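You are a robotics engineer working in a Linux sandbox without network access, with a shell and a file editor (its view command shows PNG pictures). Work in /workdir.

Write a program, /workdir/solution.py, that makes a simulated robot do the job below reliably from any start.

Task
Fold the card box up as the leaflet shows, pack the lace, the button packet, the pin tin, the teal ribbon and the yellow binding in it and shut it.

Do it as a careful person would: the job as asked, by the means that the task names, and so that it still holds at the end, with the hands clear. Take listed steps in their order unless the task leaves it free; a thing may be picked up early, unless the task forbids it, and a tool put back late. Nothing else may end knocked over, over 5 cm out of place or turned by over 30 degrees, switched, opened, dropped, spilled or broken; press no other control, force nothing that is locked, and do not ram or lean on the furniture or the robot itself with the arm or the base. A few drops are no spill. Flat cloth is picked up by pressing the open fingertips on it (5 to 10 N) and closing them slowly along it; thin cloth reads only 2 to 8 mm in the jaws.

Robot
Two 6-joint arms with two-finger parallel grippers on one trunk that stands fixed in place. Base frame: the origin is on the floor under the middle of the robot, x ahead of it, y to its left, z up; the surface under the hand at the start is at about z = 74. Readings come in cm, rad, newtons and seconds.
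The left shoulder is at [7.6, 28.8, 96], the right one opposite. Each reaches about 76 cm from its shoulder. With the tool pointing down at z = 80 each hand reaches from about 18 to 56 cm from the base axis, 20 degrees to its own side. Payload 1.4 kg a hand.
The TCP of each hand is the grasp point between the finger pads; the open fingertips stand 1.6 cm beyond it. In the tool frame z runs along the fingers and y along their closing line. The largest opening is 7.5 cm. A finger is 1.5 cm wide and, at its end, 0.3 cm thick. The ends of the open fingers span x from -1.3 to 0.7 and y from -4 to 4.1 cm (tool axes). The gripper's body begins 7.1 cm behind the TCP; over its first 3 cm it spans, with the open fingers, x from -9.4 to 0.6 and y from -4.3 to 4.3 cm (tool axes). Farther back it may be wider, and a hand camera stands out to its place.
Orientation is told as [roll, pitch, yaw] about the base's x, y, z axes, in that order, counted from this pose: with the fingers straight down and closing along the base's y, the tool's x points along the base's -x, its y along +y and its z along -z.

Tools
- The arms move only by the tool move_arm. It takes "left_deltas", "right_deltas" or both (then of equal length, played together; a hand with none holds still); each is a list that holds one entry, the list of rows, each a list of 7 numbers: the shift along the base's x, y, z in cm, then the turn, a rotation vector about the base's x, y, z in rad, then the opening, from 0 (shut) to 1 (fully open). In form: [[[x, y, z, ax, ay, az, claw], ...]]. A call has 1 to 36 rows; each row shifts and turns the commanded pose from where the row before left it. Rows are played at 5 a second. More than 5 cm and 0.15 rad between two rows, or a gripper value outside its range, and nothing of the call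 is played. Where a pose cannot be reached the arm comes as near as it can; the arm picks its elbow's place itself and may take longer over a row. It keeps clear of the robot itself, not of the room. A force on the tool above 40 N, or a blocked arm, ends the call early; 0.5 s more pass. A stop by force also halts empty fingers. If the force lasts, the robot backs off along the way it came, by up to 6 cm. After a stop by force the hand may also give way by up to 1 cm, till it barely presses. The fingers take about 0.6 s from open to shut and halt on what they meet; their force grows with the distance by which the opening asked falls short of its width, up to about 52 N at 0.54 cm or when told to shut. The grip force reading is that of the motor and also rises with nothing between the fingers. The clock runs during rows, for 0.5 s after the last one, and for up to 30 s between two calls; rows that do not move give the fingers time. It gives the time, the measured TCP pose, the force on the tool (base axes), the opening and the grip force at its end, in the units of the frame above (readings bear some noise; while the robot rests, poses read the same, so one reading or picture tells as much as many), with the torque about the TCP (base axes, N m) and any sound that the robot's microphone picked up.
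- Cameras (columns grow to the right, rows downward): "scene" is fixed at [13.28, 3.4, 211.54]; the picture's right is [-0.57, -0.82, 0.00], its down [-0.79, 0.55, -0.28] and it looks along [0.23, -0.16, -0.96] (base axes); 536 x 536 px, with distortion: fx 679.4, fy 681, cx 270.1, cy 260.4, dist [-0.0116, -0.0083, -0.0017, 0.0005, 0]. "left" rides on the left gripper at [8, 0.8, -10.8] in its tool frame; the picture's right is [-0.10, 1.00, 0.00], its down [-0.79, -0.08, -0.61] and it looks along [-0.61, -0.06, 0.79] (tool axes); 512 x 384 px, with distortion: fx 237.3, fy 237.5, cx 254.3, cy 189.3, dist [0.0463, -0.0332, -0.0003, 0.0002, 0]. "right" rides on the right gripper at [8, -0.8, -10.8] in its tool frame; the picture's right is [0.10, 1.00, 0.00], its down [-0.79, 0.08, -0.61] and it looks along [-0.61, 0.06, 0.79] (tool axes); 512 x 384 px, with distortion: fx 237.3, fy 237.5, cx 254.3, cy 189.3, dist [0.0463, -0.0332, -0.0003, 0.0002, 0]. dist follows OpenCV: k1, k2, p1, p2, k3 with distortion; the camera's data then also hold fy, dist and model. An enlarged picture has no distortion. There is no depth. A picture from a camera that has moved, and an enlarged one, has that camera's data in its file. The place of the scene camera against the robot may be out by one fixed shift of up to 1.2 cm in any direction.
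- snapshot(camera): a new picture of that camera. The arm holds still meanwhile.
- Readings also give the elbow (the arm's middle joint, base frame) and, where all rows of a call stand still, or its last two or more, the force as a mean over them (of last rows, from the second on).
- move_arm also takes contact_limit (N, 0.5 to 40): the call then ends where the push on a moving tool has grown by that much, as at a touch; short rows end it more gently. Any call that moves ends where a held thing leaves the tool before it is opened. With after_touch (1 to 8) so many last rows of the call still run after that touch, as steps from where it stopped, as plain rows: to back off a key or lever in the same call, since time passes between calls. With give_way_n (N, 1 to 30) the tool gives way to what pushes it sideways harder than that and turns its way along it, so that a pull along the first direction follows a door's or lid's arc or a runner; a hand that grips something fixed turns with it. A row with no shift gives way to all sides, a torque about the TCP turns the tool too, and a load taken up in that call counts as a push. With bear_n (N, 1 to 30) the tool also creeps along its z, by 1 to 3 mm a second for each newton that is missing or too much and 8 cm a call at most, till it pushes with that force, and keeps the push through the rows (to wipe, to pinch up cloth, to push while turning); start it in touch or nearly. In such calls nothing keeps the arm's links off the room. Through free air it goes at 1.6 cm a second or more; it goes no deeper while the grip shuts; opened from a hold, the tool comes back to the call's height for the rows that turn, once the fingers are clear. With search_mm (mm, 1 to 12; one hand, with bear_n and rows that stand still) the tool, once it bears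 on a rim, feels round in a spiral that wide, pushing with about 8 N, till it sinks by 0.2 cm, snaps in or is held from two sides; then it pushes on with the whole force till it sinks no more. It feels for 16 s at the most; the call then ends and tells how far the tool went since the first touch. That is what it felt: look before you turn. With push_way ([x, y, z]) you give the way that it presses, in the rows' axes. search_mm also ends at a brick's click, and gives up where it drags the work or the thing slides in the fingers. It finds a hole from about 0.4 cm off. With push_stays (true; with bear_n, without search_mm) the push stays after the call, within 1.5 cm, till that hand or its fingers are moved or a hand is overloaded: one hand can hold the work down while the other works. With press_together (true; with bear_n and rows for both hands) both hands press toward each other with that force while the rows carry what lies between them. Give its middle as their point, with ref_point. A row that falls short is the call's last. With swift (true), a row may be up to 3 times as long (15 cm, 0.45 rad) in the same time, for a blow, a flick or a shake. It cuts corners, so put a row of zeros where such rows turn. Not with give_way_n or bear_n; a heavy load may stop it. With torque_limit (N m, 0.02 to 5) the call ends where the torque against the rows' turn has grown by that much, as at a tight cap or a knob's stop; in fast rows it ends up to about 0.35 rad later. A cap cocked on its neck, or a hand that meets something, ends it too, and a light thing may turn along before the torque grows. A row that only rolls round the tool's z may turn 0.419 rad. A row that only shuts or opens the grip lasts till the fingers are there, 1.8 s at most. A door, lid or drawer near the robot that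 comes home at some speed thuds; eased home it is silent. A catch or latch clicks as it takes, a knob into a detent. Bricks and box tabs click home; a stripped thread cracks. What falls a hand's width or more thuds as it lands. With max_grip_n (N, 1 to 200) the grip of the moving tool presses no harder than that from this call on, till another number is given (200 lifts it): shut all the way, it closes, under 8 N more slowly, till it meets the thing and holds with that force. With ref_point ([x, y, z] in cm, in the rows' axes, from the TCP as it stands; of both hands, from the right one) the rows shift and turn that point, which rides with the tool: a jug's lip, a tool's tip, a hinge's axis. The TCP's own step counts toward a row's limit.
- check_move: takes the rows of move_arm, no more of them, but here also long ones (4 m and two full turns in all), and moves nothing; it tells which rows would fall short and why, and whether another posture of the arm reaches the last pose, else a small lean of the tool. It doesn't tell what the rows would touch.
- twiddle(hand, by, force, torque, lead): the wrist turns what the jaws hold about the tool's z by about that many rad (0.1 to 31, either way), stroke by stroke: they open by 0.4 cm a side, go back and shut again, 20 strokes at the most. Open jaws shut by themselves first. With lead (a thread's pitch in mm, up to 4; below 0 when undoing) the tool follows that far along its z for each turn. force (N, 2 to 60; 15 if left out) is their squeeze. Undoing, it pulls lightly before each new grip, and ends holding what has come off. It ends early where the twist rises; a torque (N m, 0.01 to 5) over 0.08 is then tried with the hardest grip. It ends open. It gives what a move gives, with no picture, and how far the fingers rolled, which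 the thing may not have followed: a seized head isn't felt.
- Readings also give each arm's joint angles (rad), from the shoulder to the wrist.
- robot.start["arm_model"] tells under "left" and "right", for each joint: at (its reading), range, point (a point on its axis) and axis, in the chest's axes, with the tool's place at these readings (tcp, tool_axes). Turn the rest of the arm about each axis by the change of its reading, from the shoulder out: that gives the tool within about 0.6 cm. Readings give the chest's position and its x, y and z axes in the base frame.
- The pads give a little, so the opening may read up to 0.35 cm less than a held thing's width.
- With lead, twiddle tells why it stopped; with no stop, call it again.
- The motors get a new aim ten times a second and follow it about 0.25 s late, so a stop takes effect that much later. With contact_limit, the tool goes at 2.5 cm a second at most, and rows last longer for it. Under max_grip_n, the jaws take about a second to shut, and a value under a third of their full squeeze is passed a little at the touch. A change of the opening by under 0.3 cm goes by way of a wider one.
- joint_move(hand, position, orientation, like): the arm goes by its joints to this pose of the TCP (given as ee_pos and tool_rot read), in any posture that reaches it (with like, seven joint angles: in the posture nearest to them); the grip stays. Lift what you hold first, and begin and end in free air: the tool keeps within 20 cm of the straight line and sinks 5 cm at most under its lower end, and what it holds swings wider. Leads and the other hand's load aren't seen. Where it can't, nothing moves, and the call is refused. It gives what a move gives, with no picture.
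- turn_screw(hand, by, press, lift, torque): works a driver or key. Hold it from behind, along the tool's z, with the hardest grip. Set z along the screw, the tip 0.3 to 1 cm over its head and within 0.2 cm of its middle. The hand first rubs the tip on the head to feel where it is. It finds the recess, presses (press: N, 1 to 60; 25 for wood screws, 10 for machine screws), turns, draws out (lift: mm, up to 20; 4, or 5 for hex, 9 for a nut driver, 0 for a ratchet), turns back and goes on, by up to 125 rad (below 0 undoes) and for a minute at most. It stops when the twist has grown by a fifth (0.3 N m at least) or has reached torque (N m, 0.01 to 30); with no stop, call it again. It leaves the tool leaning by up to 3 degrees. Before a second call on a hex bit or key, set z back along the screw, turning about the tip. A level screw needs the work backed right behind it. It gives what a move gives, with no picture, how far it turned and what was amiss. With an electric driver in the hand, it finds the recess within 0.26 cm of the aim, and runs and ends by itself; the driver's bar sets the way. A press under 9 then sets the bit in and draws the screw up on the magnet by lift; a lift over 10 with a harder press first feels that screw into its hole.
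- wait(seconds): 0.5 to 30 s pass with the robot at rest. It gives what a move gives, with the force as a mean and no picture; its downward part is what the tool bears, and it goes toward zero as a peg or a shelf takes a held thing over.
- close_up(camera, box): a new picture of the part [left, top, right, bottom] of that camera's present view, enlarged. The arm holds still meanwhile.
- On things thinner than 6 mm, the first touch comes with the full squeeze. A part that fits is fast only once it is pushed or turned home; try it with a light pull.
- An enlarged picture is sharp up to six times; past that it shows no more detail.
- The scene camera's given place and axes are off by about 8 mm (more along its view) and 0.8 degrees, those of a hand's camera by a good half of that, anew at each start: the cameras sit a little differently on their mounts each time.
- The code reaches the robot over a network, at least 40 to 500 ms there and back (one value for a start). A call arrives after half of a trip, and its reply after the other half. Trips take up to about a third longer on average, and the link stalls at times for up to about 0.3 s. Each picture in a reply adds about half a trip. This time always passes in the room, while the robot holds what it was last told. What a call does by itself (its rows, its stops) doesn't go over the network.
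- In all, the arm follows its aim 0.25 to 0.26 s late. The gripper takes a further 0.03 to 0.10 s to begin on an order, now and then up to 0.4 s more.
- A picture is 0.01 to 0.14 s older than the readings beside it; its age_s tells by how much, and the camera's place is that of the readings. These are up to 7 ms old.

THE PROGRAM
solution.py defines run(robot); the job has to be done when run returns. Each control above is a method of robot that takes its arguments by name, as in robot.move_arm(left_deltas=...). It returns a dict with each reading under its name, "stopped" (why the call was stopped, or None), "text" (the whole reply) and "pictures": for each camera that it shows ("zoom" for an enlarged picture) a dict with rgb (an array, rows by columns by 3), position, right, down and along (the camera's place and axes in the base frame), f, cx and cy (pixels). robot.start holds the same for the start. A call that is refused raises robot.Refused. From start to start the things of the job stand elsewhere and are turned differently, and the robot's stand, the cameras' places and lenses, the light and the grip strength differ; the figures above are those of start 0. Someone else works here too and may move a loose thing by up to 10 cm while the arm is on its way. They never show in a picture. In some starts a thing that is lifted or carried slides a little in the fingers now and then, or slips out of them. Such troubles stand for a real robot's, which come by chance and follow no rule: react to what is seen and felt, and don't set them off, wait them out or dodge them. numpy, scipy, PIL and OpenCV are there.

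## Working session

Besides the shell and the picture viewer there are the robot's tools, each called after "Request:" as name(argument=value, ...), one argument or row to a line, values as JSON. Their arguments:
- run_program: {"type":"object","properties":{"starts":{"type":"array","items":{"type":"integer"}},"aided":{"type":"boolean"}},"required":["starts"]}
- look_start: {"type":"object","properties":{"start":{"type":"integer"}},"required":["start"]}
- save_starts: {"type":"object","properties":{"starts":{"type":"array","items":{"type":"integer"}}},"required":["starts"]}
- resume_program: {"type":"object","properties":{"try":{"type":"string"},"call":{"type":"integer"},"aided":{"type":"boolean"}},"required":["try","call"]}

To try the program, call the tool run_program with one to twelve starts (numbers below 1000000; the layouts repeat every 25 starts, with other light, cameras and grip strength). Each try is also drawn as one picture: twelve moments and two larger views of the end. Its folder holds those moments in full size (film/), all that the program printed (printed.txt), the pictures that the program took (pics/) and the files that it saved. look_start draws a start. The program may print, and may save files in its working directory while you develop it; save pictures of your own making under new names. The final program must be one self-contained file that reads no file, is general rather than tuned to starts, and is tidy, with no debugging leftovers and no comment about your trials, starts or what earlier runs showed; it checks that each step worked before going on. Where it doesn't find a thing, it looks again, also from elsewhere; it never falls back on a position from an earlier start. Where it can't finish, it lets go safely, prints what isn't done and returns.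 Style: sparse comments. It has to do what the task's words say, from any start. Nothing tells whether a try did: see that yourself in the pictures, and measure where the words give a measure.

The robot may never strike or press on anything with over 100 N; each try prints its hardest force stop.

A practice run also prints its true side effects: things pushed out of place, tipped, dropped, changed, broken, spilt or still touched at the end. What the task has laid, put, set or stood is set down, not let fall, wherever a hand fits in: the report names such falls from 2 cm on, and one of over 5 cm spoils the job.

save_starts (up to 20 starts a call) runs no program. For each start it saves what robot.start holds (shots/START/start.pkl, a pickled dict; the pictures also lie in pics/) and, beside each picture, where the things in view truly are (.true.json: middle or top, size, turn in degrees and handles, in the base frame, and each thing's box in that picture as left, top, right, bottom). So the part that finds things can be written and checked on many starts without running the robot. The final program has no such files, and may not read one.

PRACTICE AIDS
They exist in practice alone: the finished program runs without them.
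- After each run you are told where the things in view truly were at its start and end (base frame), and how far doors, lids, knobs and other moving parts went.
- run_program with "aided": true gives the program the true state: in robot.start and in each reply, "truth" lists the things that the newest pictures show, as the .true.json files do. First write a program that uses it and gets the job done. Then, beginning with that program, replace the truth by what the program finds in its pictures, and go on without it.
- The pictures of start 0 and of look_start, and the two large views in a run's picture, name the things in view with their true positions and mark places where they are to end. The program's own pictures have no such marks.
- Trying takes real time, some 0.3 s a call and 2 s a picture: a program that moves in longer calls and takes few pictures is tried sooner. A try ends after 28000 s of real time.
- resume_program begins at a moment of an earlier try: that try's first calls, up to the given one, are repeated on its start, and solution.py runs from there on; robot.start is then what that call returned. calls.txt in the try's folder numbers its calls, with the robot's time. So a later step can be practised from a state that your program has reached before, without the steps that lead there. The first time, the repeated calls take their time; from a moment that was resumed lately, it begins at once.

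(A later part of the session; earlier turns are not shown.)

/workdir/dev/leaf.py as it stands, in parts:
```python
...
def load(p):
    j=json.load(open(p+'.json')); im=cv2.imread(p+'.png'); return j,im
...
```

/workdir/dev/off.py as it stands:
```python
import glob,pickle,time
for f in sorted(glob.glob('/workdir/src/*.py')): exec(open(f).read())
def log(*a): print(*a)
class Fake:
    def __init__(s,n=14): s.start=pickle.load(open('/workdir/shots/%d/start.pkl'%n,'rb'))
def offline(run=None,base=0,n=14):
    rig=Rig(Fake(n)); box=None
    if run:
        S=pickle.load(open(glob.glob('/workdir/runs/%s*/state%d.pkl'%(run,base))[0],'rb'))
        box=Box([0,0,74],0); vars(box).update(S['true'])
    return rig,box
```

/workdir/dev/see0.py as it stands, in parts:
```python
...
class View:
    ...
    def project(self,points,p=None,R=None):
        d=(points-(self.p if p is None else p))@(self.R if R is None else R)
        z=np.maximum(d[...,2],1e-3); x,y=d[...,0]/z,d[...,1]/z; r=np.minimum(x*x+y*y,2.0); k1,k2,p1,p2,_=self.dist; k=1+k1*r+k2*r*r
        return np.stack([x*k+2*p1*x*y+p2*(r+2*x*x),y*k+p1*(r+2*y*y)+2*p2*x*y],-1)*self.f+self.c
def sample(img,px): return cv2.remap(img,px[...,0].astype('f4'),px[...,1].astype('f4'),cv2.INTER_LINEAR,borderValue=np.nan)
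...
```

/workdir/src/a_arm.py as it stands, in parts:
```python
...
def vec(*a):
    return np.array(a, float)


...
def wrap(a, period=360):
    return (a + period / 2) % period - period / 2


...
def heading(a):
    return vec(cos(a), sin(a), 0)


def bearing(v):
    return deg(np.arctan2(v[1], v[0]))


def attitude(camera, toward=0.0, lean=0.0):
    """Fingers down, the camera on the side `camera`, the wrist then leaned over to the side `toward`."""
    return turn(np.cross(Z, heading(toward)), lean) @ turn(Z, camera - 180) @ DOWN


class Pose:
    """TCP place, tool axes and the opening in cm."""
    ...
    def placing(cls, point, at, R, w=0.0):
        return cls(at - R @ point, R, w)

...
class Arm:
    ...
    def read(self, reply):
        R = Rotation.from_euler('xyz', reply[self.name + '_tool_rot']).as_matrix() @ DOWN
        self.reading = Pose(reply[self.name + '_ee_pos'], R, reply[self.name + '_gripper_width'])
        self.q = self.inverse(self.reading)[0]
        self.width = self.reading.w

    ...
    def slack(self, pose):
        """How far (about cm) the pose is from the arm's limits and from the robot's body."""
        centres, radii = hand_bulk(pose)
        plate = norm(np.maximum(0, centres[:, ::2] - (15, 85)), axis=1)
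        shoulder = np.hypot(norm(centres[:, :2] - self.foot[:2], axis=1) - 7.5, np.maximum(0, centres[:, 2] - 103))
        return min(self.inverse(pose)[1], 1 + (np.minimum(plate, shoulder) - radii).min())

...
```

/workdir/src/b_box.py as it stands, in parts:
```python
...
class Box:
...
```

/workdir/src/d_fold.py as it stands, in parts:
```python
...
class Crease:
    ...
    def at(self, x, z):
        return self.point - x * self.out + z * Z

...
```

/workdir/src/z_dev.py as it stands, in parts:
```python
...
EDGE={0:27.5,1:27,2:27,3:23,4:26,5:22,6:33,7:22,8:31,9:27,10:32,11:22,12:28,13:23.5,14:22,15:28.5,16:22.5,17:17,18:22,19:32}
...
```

View /tmp/a.png

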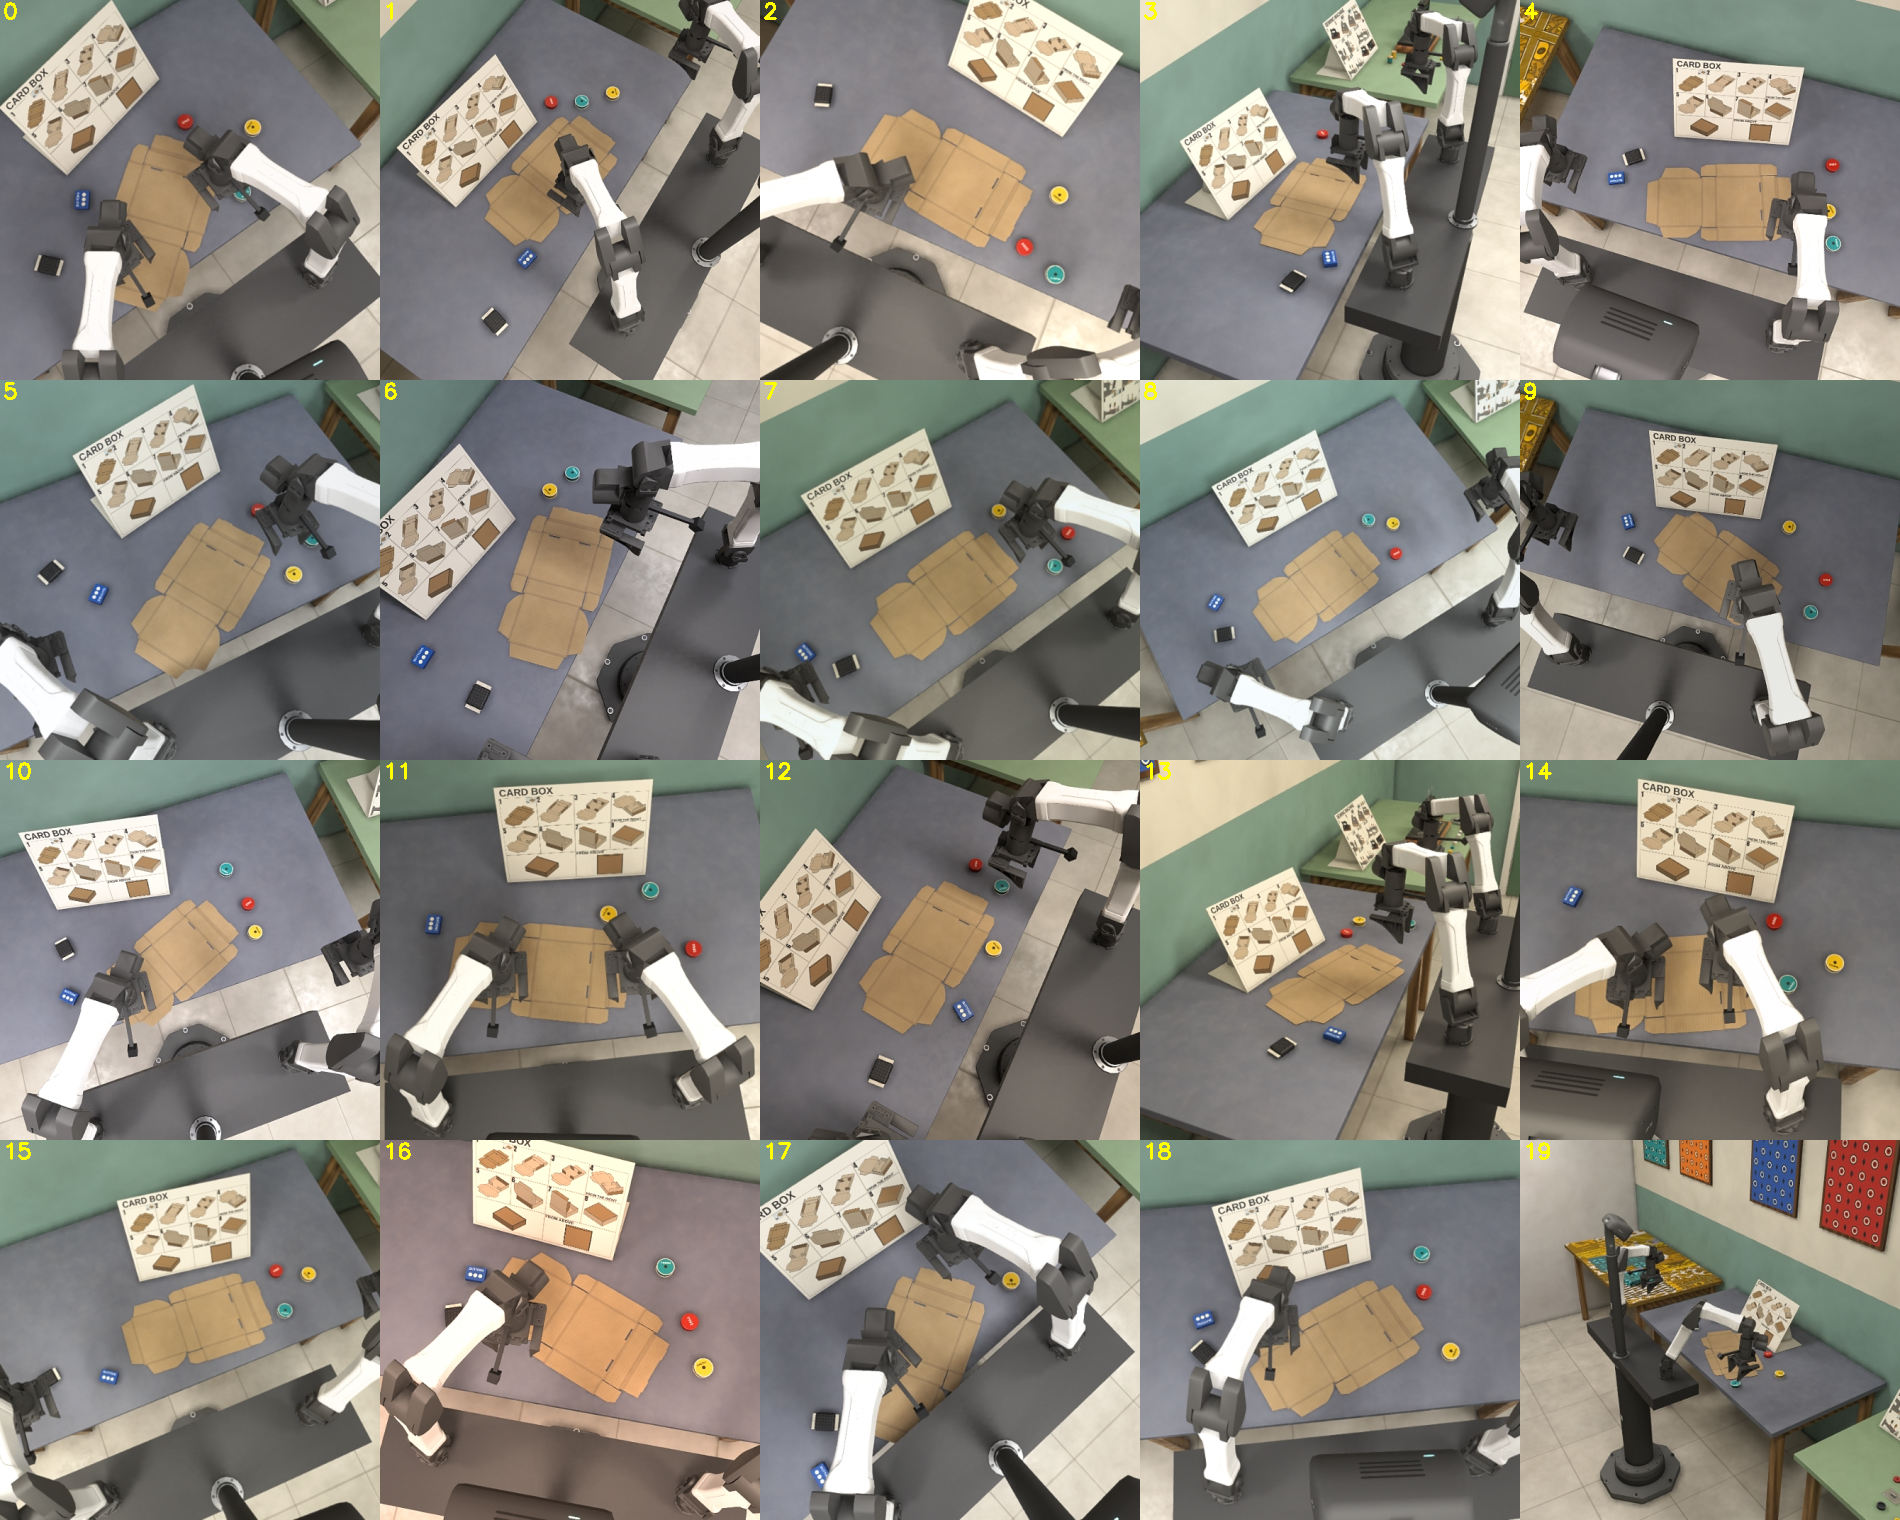

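```bash
cd /workdir; python3 - <<'E'
import cv2,numpy as np
f=['053_start6/pics/006_zoom.png','060_start14/pics/307_zoom.png','065_start14/pics/336_zoom.png','074_start14/pics/371_zoom.png','074_start14/pics/419_zoom.png','079_start14/pics/465_zoom.png']
ims=[cv2.imread('runs/'+p) for p in f]; print([i.shape for i in ims])
ims=[cv2.resize(i,(600,600)) for i in ims]
cv2.imwrite('/tmp/a.png',np.vstack([np.hstack(ims[:3]),np.hstack(ims[3:])]))
import json
for s in range(20):
    j=json.load(open('shots/%d/pics/000_scene.json'%s)); print(s,j['position'],j['along'],j.get('f'))
E
```

```text
[(536, 536, 3), (536, 536, 3), (536, 536, 3), (536, 536, 3), (536, 536, 3), (536, 536, 3)]
0 [13.28, 3.4, 211.54] [0.2308, -0.161, -0.9596] 679.4
1 [14.5, 45.41, 213.63] [0.1892, -0.3017, -0.9344] 619.9
2 [22.43, -17.69, 186.18] [0.1932, 0.0864, -0.9774] 551.3
3 [-12.29, 120.18, 185.69] [0.3086, -0.7412, -0.5962] 724.0
4 [3.81, -10.36, 209.78] [0.3046, 0.0868, -0.9485] 578.9
5 [8.56, 21.01, 177.47] [0.3531, -0.1653, -0.9209] 506.9
6 [28.17, 25.76, 179.67] [0.1636, -0.3176, -0.934] 505.6
7 [16.31, 23.08, 185.31] [0.2835, -0.1991, -0.9381] 494.2
8 [15.26, 27.26, 218.18] [0.2513, -0.1541, -0.9556] 545.5
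9 [23.61, -9.11, 182.47] [0.2089, 0.0549, -0.9764] 408.0
10 [24.96, -6.9, 182.0] [0.2148, -0.0762, -0.9737] 436.5
11 [7.32, -2.69, 208.3] [0.3021, -0.0324, -0.9527] 691.4
12 [25.8, 26.43, 176.12] [0.1871, -0.357, -0.9152] 496.4
13 [-1.43, 135.68, 172.35] [0.3013, -0.7993, -0.5199] 724.0
14 [-3.97, -15.21, 206.71] [0.3852, 0.0442, -0.9218] 711.6
15 [14.6, 2.43, 185.51] [0.284, -0.1128, -0.9522] 472.6
16 [8.14, -5.4, 211.24] [0.2656, 0.0448, -0.963] 724.0
17 [19.21, -2.53, 182.7] [0.1048, -0.0943, -0.99] 526.1
18 [-3.59, 6.67, 210.13] [0.3683, -0.037, -0.929] 679.6
19 [-84.61, -216.67, 225.34] [0.472, 0.7362, -0.485] 724.0
```

View /tmp/a.png

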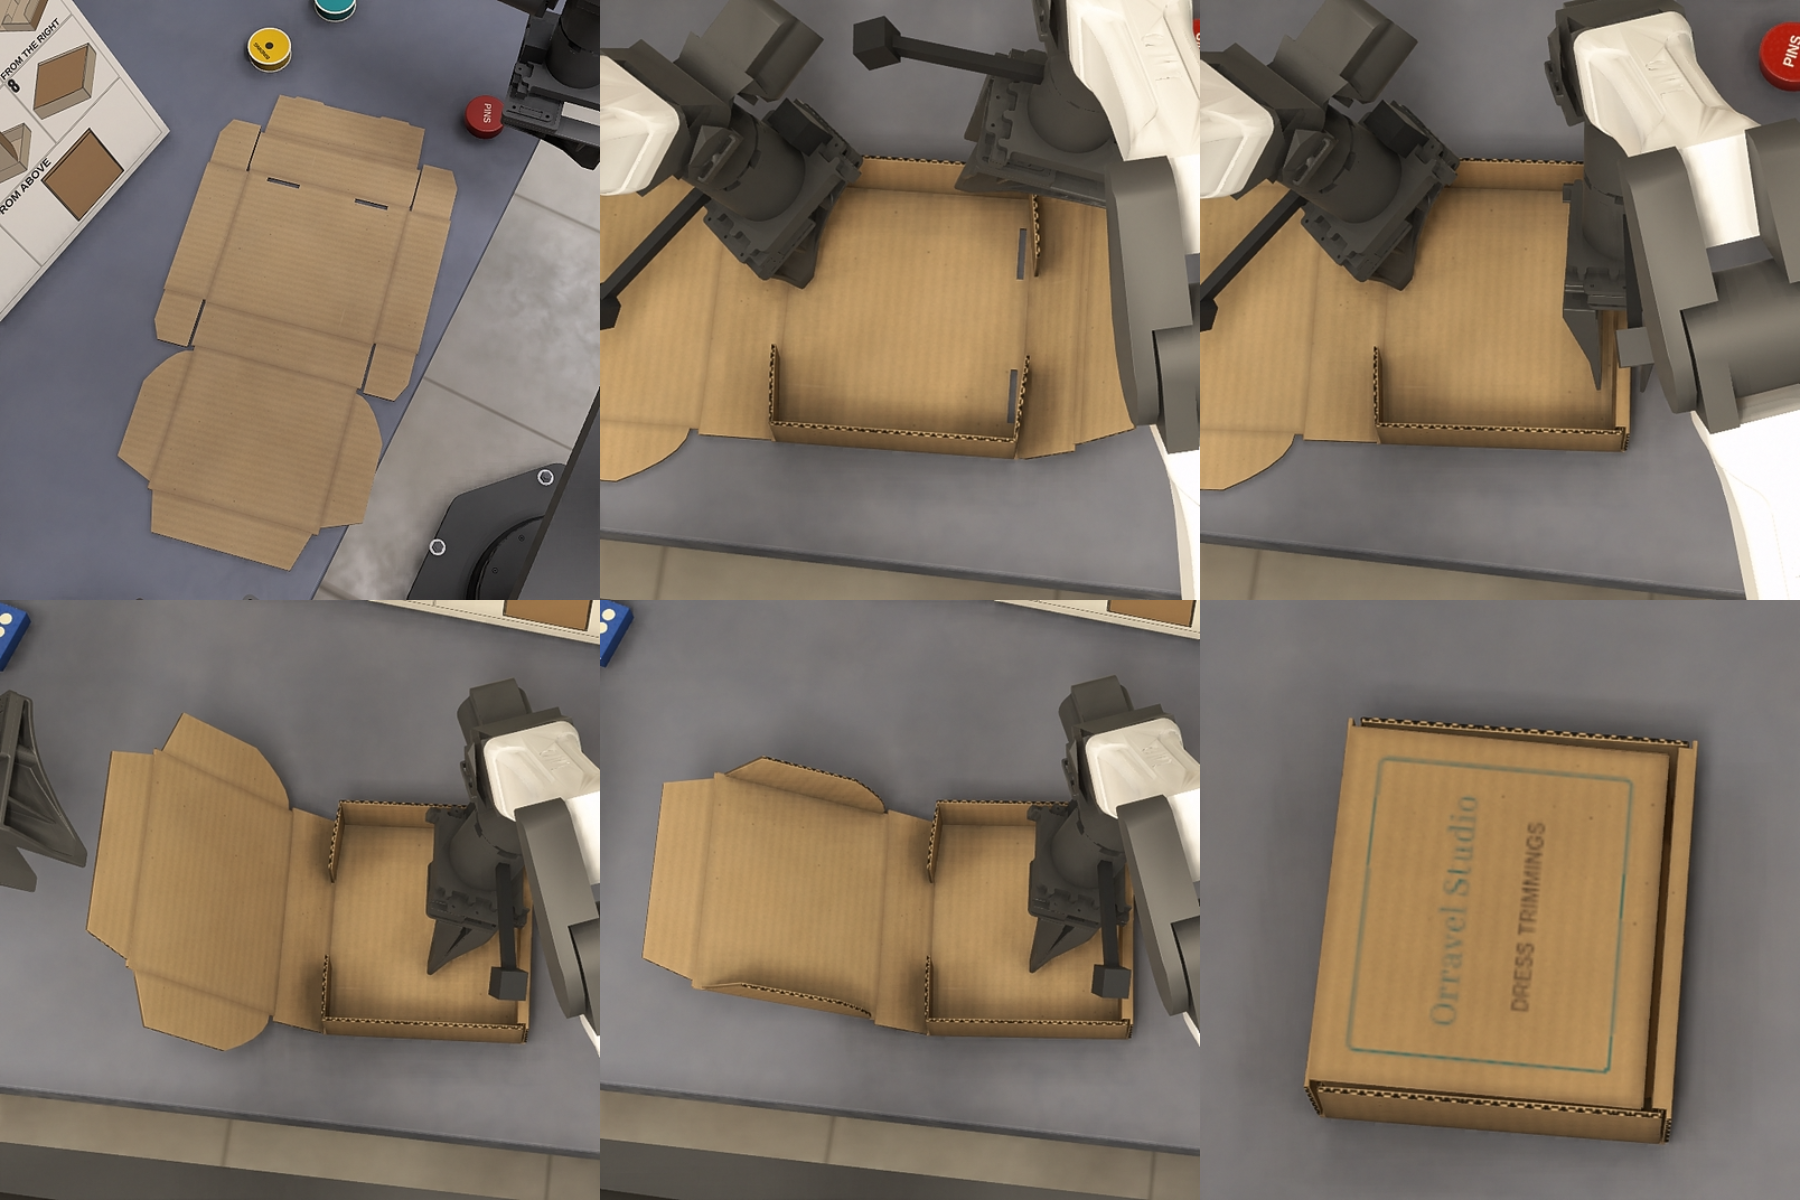

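```bash
cd /workdir; python3 - <<'E'
import sys,json; sys.path.insert(0,'dev')
from off import *
j=json.load(open('shots/0/pics/000_scene.true.json')); print(j.keys())
for t in j['things']:
    if not t['name'].startswith('card box '): print(t)
rig,_=offline()
for s in range(20):
    T={}
    for c in ('scene','left','right'):
        for t in json.load(open('shots/%d/pics/000_%s.true.json'%(s,c)))['things']: T[t['name']]=t
    o='%2d e%.0f box %s %.0f |'%(s,EDGE[s],T['card box']['centre'],T['card box']['yaw'])
    for n in ('lace','button packet','pin tin','teal ribbon','yellow binding'):
        if n not in T: o+=' %s ?'%n[:3]; continue
        p=vec(*T[n]['centre']); arm=rig.left if n[0] in 'lb' else rig.right; home=bearing(arm.foot-p)
        l=next((l for l in range(0,80,5) if arm.slack(Pose.placing(1.6*Z,vec(*p[:2],74.5),attitude(home,home,l)))>1),99)
        o+=' %s(%.0f %.0f%s l%d)'%(n[:3],p[0],p[1],' y%.0f'%wrap(T[n]['yaw']-home,180) if n[0] in 'lb' else '',l)
    print(o)
E
```

```text
dict_keys(['time_s', 'things'])
{'name': 'card box', 'centre': [48.7, -11.3, 74.1], 'size': [18.3, 16.3, 0.3], 'yaw': 39.0, 'tilt': 0, 'foot_top_z': [74.0, 74.3], 'box': [180, 231, 280, 327]}
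{'name': 'lace', 'centre': [51.1, 27.0, 74.9], 'size': [7.4, 5.0, 1.8], 'yaw': 42.0, 'tilt': 0, 'foot_top_z': [74.0, 75.8], 'box': [48, 359, 90, 389]}
{'name': 'button packet', 'centre': [61.8, 9.2, 74.9], 'size': [5.5, 4.0, 1.8], 'yaw': -35.0, 'tilt': 0, 'foot_top_z': [74.0, 75.8], 'box': [105, 269, 127, 296]}
{'name': 'pin tin', 'centre': [64.5, -29.8, 74.9], 'size': [4.8, 4.8, 1.8], 'yaw': 90.0, 'tilt': 0, 'foot_top_z': [74.0, 75.8], 'box': [250, 161, 273, 184]}
{'name': 'teal ribbon', 'centre': [36.5, -30.5, 74.9], 'size': [5.0, 5.0, 1.8], 'yaw': 99.0, 'tilt': 0, 'foot_top_z': [74.0, 75.8], 'box': [329, 263, 354, 284]}
{'name': 'yellow binding', 'centre': [51.0, -45.5, 74.9], 'size': [5.0, 5.0, 1.8], 'yaw': -67.0, 'tilt': 0, 'foot_top_z': [74.0, 75.8], 'box': [344, 169, 368, 193]}
 0 e28 box [48.7, -11.3, 74.1] 39 | lac(51 27 y46 l0) but(62 9 y-15 l30) pin(64 -30 l25) tea(36 -30 l0) yel(51 -46 l0)
 1 e27 box [49.5, -5.9, 74.1] -8 | lac(39 50 y-44 l0) but(42 29 y83 l0) pin(67 -24 l30) tea(57 -30 l10) yel(49 -39 l0)
 2 e27 box [46.7, -11.4, 74.1] -6 | lac(55 40 y8 l5) but(31 16 y86 l0) pin(37 -34 l0) tea(33 -45 l0) yel(55 -38 l5)
 3 e23 box [46.7, -10.8, 74.1] 1 | lac(36 32 y75 l0) but(30 20 y-37 l0) pin(60 -44 l20) tea(29 -42 l0) yel(46 -38 l0)
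 4 e26 box [46.7, -8.4, 74.1] 17 | lac(52 32 y-56 l0) but(42 36 y-75 l0) pin(69 -37 l35) tea(41 -42 l0) yel(52 -39 l0)
 5 e22 box [42.7, -2.3, 74.1] 33 | lac(65 43 y-78 l30) but(52 32 y-47 l0) pin(56 -26 l10) tea(40 -36 l0) yel(32 -24 l0)
 6 e33 box [49.2, -11.8, 74.1] 12 | lac(51 34 y88 l0) but(71 33 y88 l40) pin(39 -36 l0) tea(61 -42 l20) yel(65 -32 l25)
 7 e22 box [44.5, -1.4, 74.1] 3 | lac(42 44 y59 l0) but(53 52 y-15 l10) pin(37 -42 l0) tea(30 -30 l0) yel(58 -27 l10)
 8 e31 box [51.1, 7.8, 74.1] 7 | lac(52 54 y43 l10) but(64 51 y-79 l35) pin(45 -18 l0) tea(62 -17 l25) yel(56 -24 l10)
 9 e27 box [45.8, -10.4, 74.1] -22 | lac(44 28 y83 l0) but(56 34 y29 l10) pin(53 -45 l5) tea(40 -42 l0) yel(70 -28 l40)
10 e32 box [49.8, -11.9, 74.1] 23 | lac(64 29 y12 l25) but(47 31 y45 l0) pin(58 -39 l15) tea(74 -36 l50) yel(47 -37 l0)
11 e22 box [42.6, -3.2, 74.1] -12 | lac(34 30 y6 l0) but(61 33 y-13 l15) pin(45 -41 l0) tea(64 -32 l25) yel(58 -18 l15)
12 e28 box [51.4, -14.7, 74.1] -3 | lac(46 29 y-82 l0) but(33 4 y10 l0) pin(52 -43 l0) tea(40 -39 l0) yel(34 -18 l0)
13 e24 box [47.3, -4.8, 74.1] -23 | lac(52 38 y60 l0) but(40 28 y-4 l0) pin(58 -29 l10) tea(37 -44 l0) yel(56 -40 l10)
14 e22 box [40.1, -4.6, 74.1] 10 | lac(36 34 y-23 l0) but(62 34 y-20 l20) pin(60 -26 l15) tea(42 -31 l0) yel(50 -43 l0)
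15 e28 box [46.5, -19.2, 74.1] -4 | lac(47 41 y87 l0) but(40 22 y69 l0) pin(54 -46 l10) tea(39 -42 l0) yel(49 -57 l5)
16 e22 box [43.3, -2.4, 74.1] -22 | lac(42 37 y7 l0) but(55 34 y86 l5) pin(51 -27 l0) tea(66 -18 l30) yel(39 -32 l0)
17 e17 box [33.5, -6.4, 74.1] 29 | lac(34 32 y42 l0) but(23 41 y-41 l0) pin(34 -43 l0) tea(51 -30 l0) yel(29 -35 l0)
18 e22 box [46.3, -6.9, 74.1] 25 | lac(45 38 y29 l0) but(56 38 y-82 l5) pin(58 -29 l10) tea(71 -30 l40) yel(38 -33 l0)
19 e32 box [52.6, -19.3, 74.1] -19 | lac(53 23 y70 l0) but(69 23 y-71 l35) pin(71 -27 l40) tea(39 -41 l0) yel(64 -46 l30)
```

```bash
cd /workdir; python3 - <<'E'
import cv2,numpy as np,glob
f=sorted(glob.glob('runs/053_start6/pics/*left.png'))[1:4]+sorted(glob.glob('runs/053_start0/pics/*right.png'))[1:4]+['shots/%d/pics/000_left.png'%s for s in (0,11,16)]
ims=[cv2.imread(p) for p in f]
cv2.imwrite('/tmp/a.png',np.vstack([np.hstack(ims[i:i+3]) for i in (0,3,6)]))
E
```

```text
(no output)
```

View /tmp/a.png

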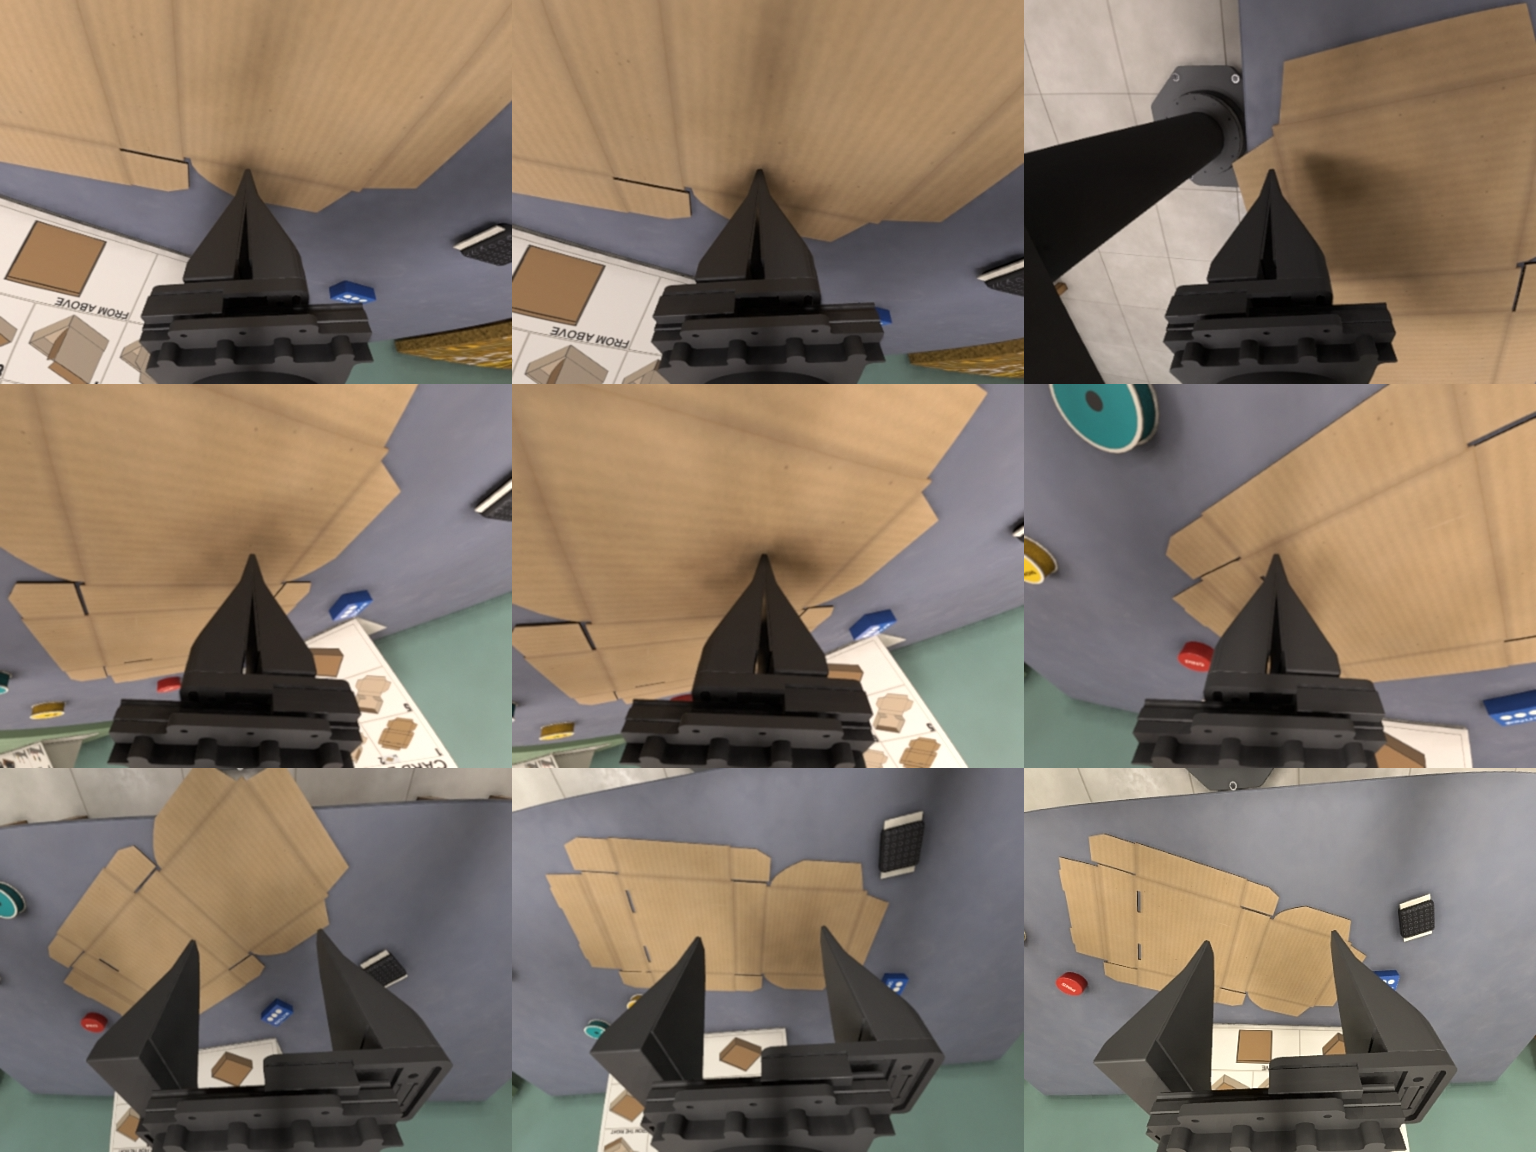

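```bash
cd /workdir; python3 - <<'E'
import sys,json; sys.path.insert(0,'dev')
from off import *
exec(open('dev/see0.py').read().split("for f in ('a_arm','b_box'): exec(open('/workdir/src/%s.py'%f).read())")[1].split('def outline')[0])
for s in range(20):
    st=pickle.load(open('shots/%d/start.pkl'%s,'rb')); T={}
    for c in ('scene','left','right'):
        for t in json.load(open('shots/%d/pics/000_%s.true.json'%(s,c)))['things']: T[t['name']]=t
    b=Box([*T['card box']['centre'][:2],74],T['card box']['yaw']); o='%2d'%s
    for c in ('scene','left','right'):
        v=View(st['pictures'][c]); L=np.log(cv2.GaussianBlur(v.rgb.astype('f4'),(0,0),.8)+6); ch=np.dstack([L[...,0]-L[...,1],L[...,1]-L[...,2],np.exp(L[...,1])])
        k=sample(ch,v.project(np.array([b.at(u,w,.3) for u in np.linspace(-7,7,12) for w in np.linspace(-14,28,30)]))[None])[0]; k=k[np.isfinite(k[:,0])&(k[:,:2].sum(1)>.4)]
        t=sample(ch,v.project(np.array([(x,y,74) for x in np.linspace(35,58,15) for y in np.linspace(-55,55,50)]))[None])[0]; t=t[np.isfinite(t[:,0])&(t[:,:2].sum(1)<.25)&(t[:,2]>70)&(t[:,2]<170)]
        if len(k)>20 and len(t)>20: k=np.median(k,0); t=np.median(t,0); o+=' |%5.2f %5.2f %3.0f  d %.2f %.2f %.2f'%(*t,*(k-t)[:2],k[2]/t[2])
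        else: o+=' |'+' '*33
        if c=='scene':
            it=''
            for n in ('lace','button packet','pin tin','teal ribbon','yellow binding'):
                if n in T:
                    q=sample(ch,v.project(np.array([vec(*T[n]['centre'][:2],75.8)+1.2*heading(a) for a in range(0,360,20)]))[None])[0]; q=np.median(q,0); it+=' %s %5.2f %5.2f %.1f'%(n[0],*(q-t)[:2],q[2]/t[2])
    print(o,'||',it)
print(st['pictures']['scene'].keys())
E
```

```text
 0 | 0.01 -0.06 108  d 0.18 0.36 1.36 | 0.01 -0.06 102  d 0.18 0.37 1.36 | 0.04 -0.06 121  d 0.18 0.36 1.38 ||  l  0.03  0.08 0.4 b -0.21 -0.26 1.1 p  0.88  0.19 0.6 t -0.00  0.09 0.7 y  0.21  1.37 1.7
 1 | 0.01 -0.05 121  d 0.19 0.37 1.14 | 0.01 -0.05 127  d 0.19 0.38 1.16 |-0.03 -0.06 108  d 0.18 0.37 1.22 ||  l  0.02  0.07 0.6 b -0.16 -0.19 1.2 p  0.60  0.14 0.7 t -0.47  0.08 1.3 y  0.13  0.67 1.4
 2 | 0.03 -0.02 141  d 0.18 0.36 1.22 | 0.02 -0.01 132  d 0.18 0.37 1.18 |-0.01 -0.05 134  d 0.17 0.34 1.29 ||  l  0.03  0.06 0.5 b  0.03  0.11 0.5 p  1.12  0.25 0.5 t -0.92  0.08 1.2 y  0.12  1.22 1.6
 3 |-0.00 -0.06 136  d 0.18 0.37 1.22 |-0.02 -0.07 109  d 0.19 0.38 1.18 | 0.00 -0.05 115  d 0.18 0.37 1.23 ||  l  0.03  0.08 0.4 b -0.37 -0.45 0.6 p  0.45  0.03 0.5 t  0.02  0.08 1.4 y  0.03  0.10 0.5
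 4 | 0.02 -0.05 127  d 0.18 0.36 1.21 |-0.02 -0.08 137  d 0.18 0.37 1.23 | 0.01 -0.06 120  d 0.18 0.36 1.24 ||  l  0.01  0.02 0.7 b -0.10 -0.08 1.0 p -0.01 -0.01 0.9 t -0.01  0.01 1.0 y  0.01  0.03 0.9
 5 |-0.04 -0.09 122  d 0.19 0.37 1.24 |-0.04 -0.09 114  d 0.19 0.37 1.29 |-0.05 -0.08 124  d 0.19 0.36 1.28 ||  l  0.02  0.06 0.5 b -0.37 -0.40 0.9 p  0.48  0.18 0.5 t -0.30  0.09 0.7 y  0.18  1.25 1.7
 6 |-0.00 -0.10 120  d 0.18 0.37 1.24 | 0.02 -0.09 111  d 0.18 0.36 1.36 | 0.03 -0.08 131  d 0.18 0.37 1.24 ||  l  0.02  0.08 0.5 b -0.43 -0.42 0.7 p  0.05  0.13 0.3 t -0.18  0.06 1.2 y  0.09  0.43 1.4
 7 |-0.01 -0.01 111  d 0.18 0.37 1.27 | 0.01  0.01 112  d 0.18 0.38 1.33 |-0.00  0.02 135  d 0.17 0.36 1.33 ||  l  0.02  0.07 0.5 b -0.19 -0.28 1.0 p  0.15  0.05 0.9 t -0.12  0.06 1.2 y  0.10  0.30 1.0
 8 |-0.04 -0.07 141  d 0.18 0.34 1.26 |-0.04 -0.07 150  d 0.18 0.34 1.25 |-0.01 -0.06 143  d 0.18 0.35 1.07 ||  l  0.04  0.09 0.4 b -0.16 -0.20 0.8 p  0.67  0.16 0.6 t -0.32  0.07 1.2 y  0.12  0.68 1.4
 9 | 0.00 -0.05  99  d 0.18 0.38 1.30 |-0.02 -0.07 111  d 0.19 0.38 1.13 |-0.01 -0.08  98  d 0.18 0.38 1.31 ||  l  0.02  0.07 0.5 b -0.21 -0.27 1.2 p  0.89  0.24 0.6 t -0.47  0.10 1.2 y  0.20  1.27 1.5
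10 | 0.00 -0.08 147  d 0.18 0.35 1.19 | 0.01 -0.06 150  d 0.18 0.35 1.18 | 0.04 -0.07 160  d 0.17 0.34 1.20 ||  l  0.02  0.07 0.5 b -0.24 -0.28 1.0 p  0.33  0.03 0.7 t -0.11  0.04 1.0 y  0.04  0.30 1.3
11 | 0.02 -0.01 103  d 0.17 0.37 1.45 | 0.01 -0.06 112  d 0.18 0.37 1.33 |-0.01 -0.07 101  d 0.19 0.37 1.17 ||  l -0.01  0.06 2.5 b -0.05 -0.09 0.8 p  1.26  0.32 0.5 t -0.80  0.09 1.4 y  0.22  1.47 1.6
12 | 0.04 -0.02 113  d 0.18 0.37 1.24 | 0.02 -0.04 115  d 0.18 0.37 1.28 | 0.04 -0.02 128  d 0.18 0.37 1.28 ||  l  0.02  0.07 0.6 b -0.12 -0.15 1.3 p  0.91  0.22 0.4 t -0.52  0.11 1.0 y  0.18  1.12 1.8
13 | 0.03  0.01 126  d 0.18 0.37 1.23 | 0.00 -0.02 117  d 0.18 0.38 1.18 | 0.03 -0.03 105  d 0.18 0.37 1.33 ||  l -0.00 -0.00 1.0 b  0.01  0.01 1.0 p  0.00  0.00 1.0 t  0.03  0.11 0.4 y  0.01  0.01 1.0
14 | 0.03  0.01 112  d 0.18 0.36 1.28 | 0.02  0.03 106  d 0.18 0.38 1.26 | 0.02  0.02 118  d 0.18 0.37 1.27 ||  l -0.02 -0.01 2.3 b -0.17 -0.23 1.3 p  1.47  0.48 0.3 t -0.82  0.08 1.2 y  0.22  1.94 1.7
15 |-0.00 -0.02 133  d 0.18 0.37 1.22 |-0.02 -0.02 150  d 0.18 0.36 1.19 | 0.01 -0.01 127  d 0.18 0.35 1.34 ||  l  0.03  0.10 0.6 b -0.24 -0.35 0.9 p  1.04  0.18 0.5 t -0.48  0.09 1.3 y  0.18  1.09 1.5
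16 | 0.13  0.01 143  d 0.18 0.36 1.17 | 0.01 -0.02 138  d 0.18 0.37 1.21 | 0.00 -0.04 126  d 0.18 0.36 1.24 ||  l -0.00 -0.00 1.0 b -0.00 -0.01 0.8 p  0.01  0.00 0.9 t -0.01 -0.01 0.9 y  0.01  0.01 1.0
17 |-0.01 -0.07 117  d 0.18 0.36 1.33 |-0.01 -0.06 125  d 0.18 0.36 1.36 |-0.01 -0.10  96  d 0.18 0.36 1.41 ||  l  0.03  0.07 0.5 b -0.16 -0.22 1.3 p  0.00  0.07 2.2 t  0.03  0.10 0.6 y  0.23  1.22 1.4
18 |-0.00 -0.05 125  d 0.18 0.37 1.25 | 0.01 -0.06 106  d 0.18 0.37 1.27 |-0.03 -0.08 115  d 0.18 0.37 1.25 ||  l  0.02  0.08 0.5 b -0.22 -0.30 1.0 p  1.04  0.24 0.5 t -0.77  0.08 1.3 y  0.19  1.36 1.6
19 | 0.01 -0.04 111  d 0.18 0.37 1.24 |-0.02 -0.07 136  d 0.18 0.36 1.23 | 0.04 -0.03 140  d 0.18 0.36 1.23 ||  l  0.03  0.13 0.5 b  0.03  0.11 1.7 p  0.03  0.13 0.6 t  0.17  0.34 1.3 y -0.00 -0.00 1.0
dict_keys(['position', 'right', 'down', 'along', 'f', 'cx', 'cy', 'fy', 'dist', 'model', 'age_s', 'rgb'])
```

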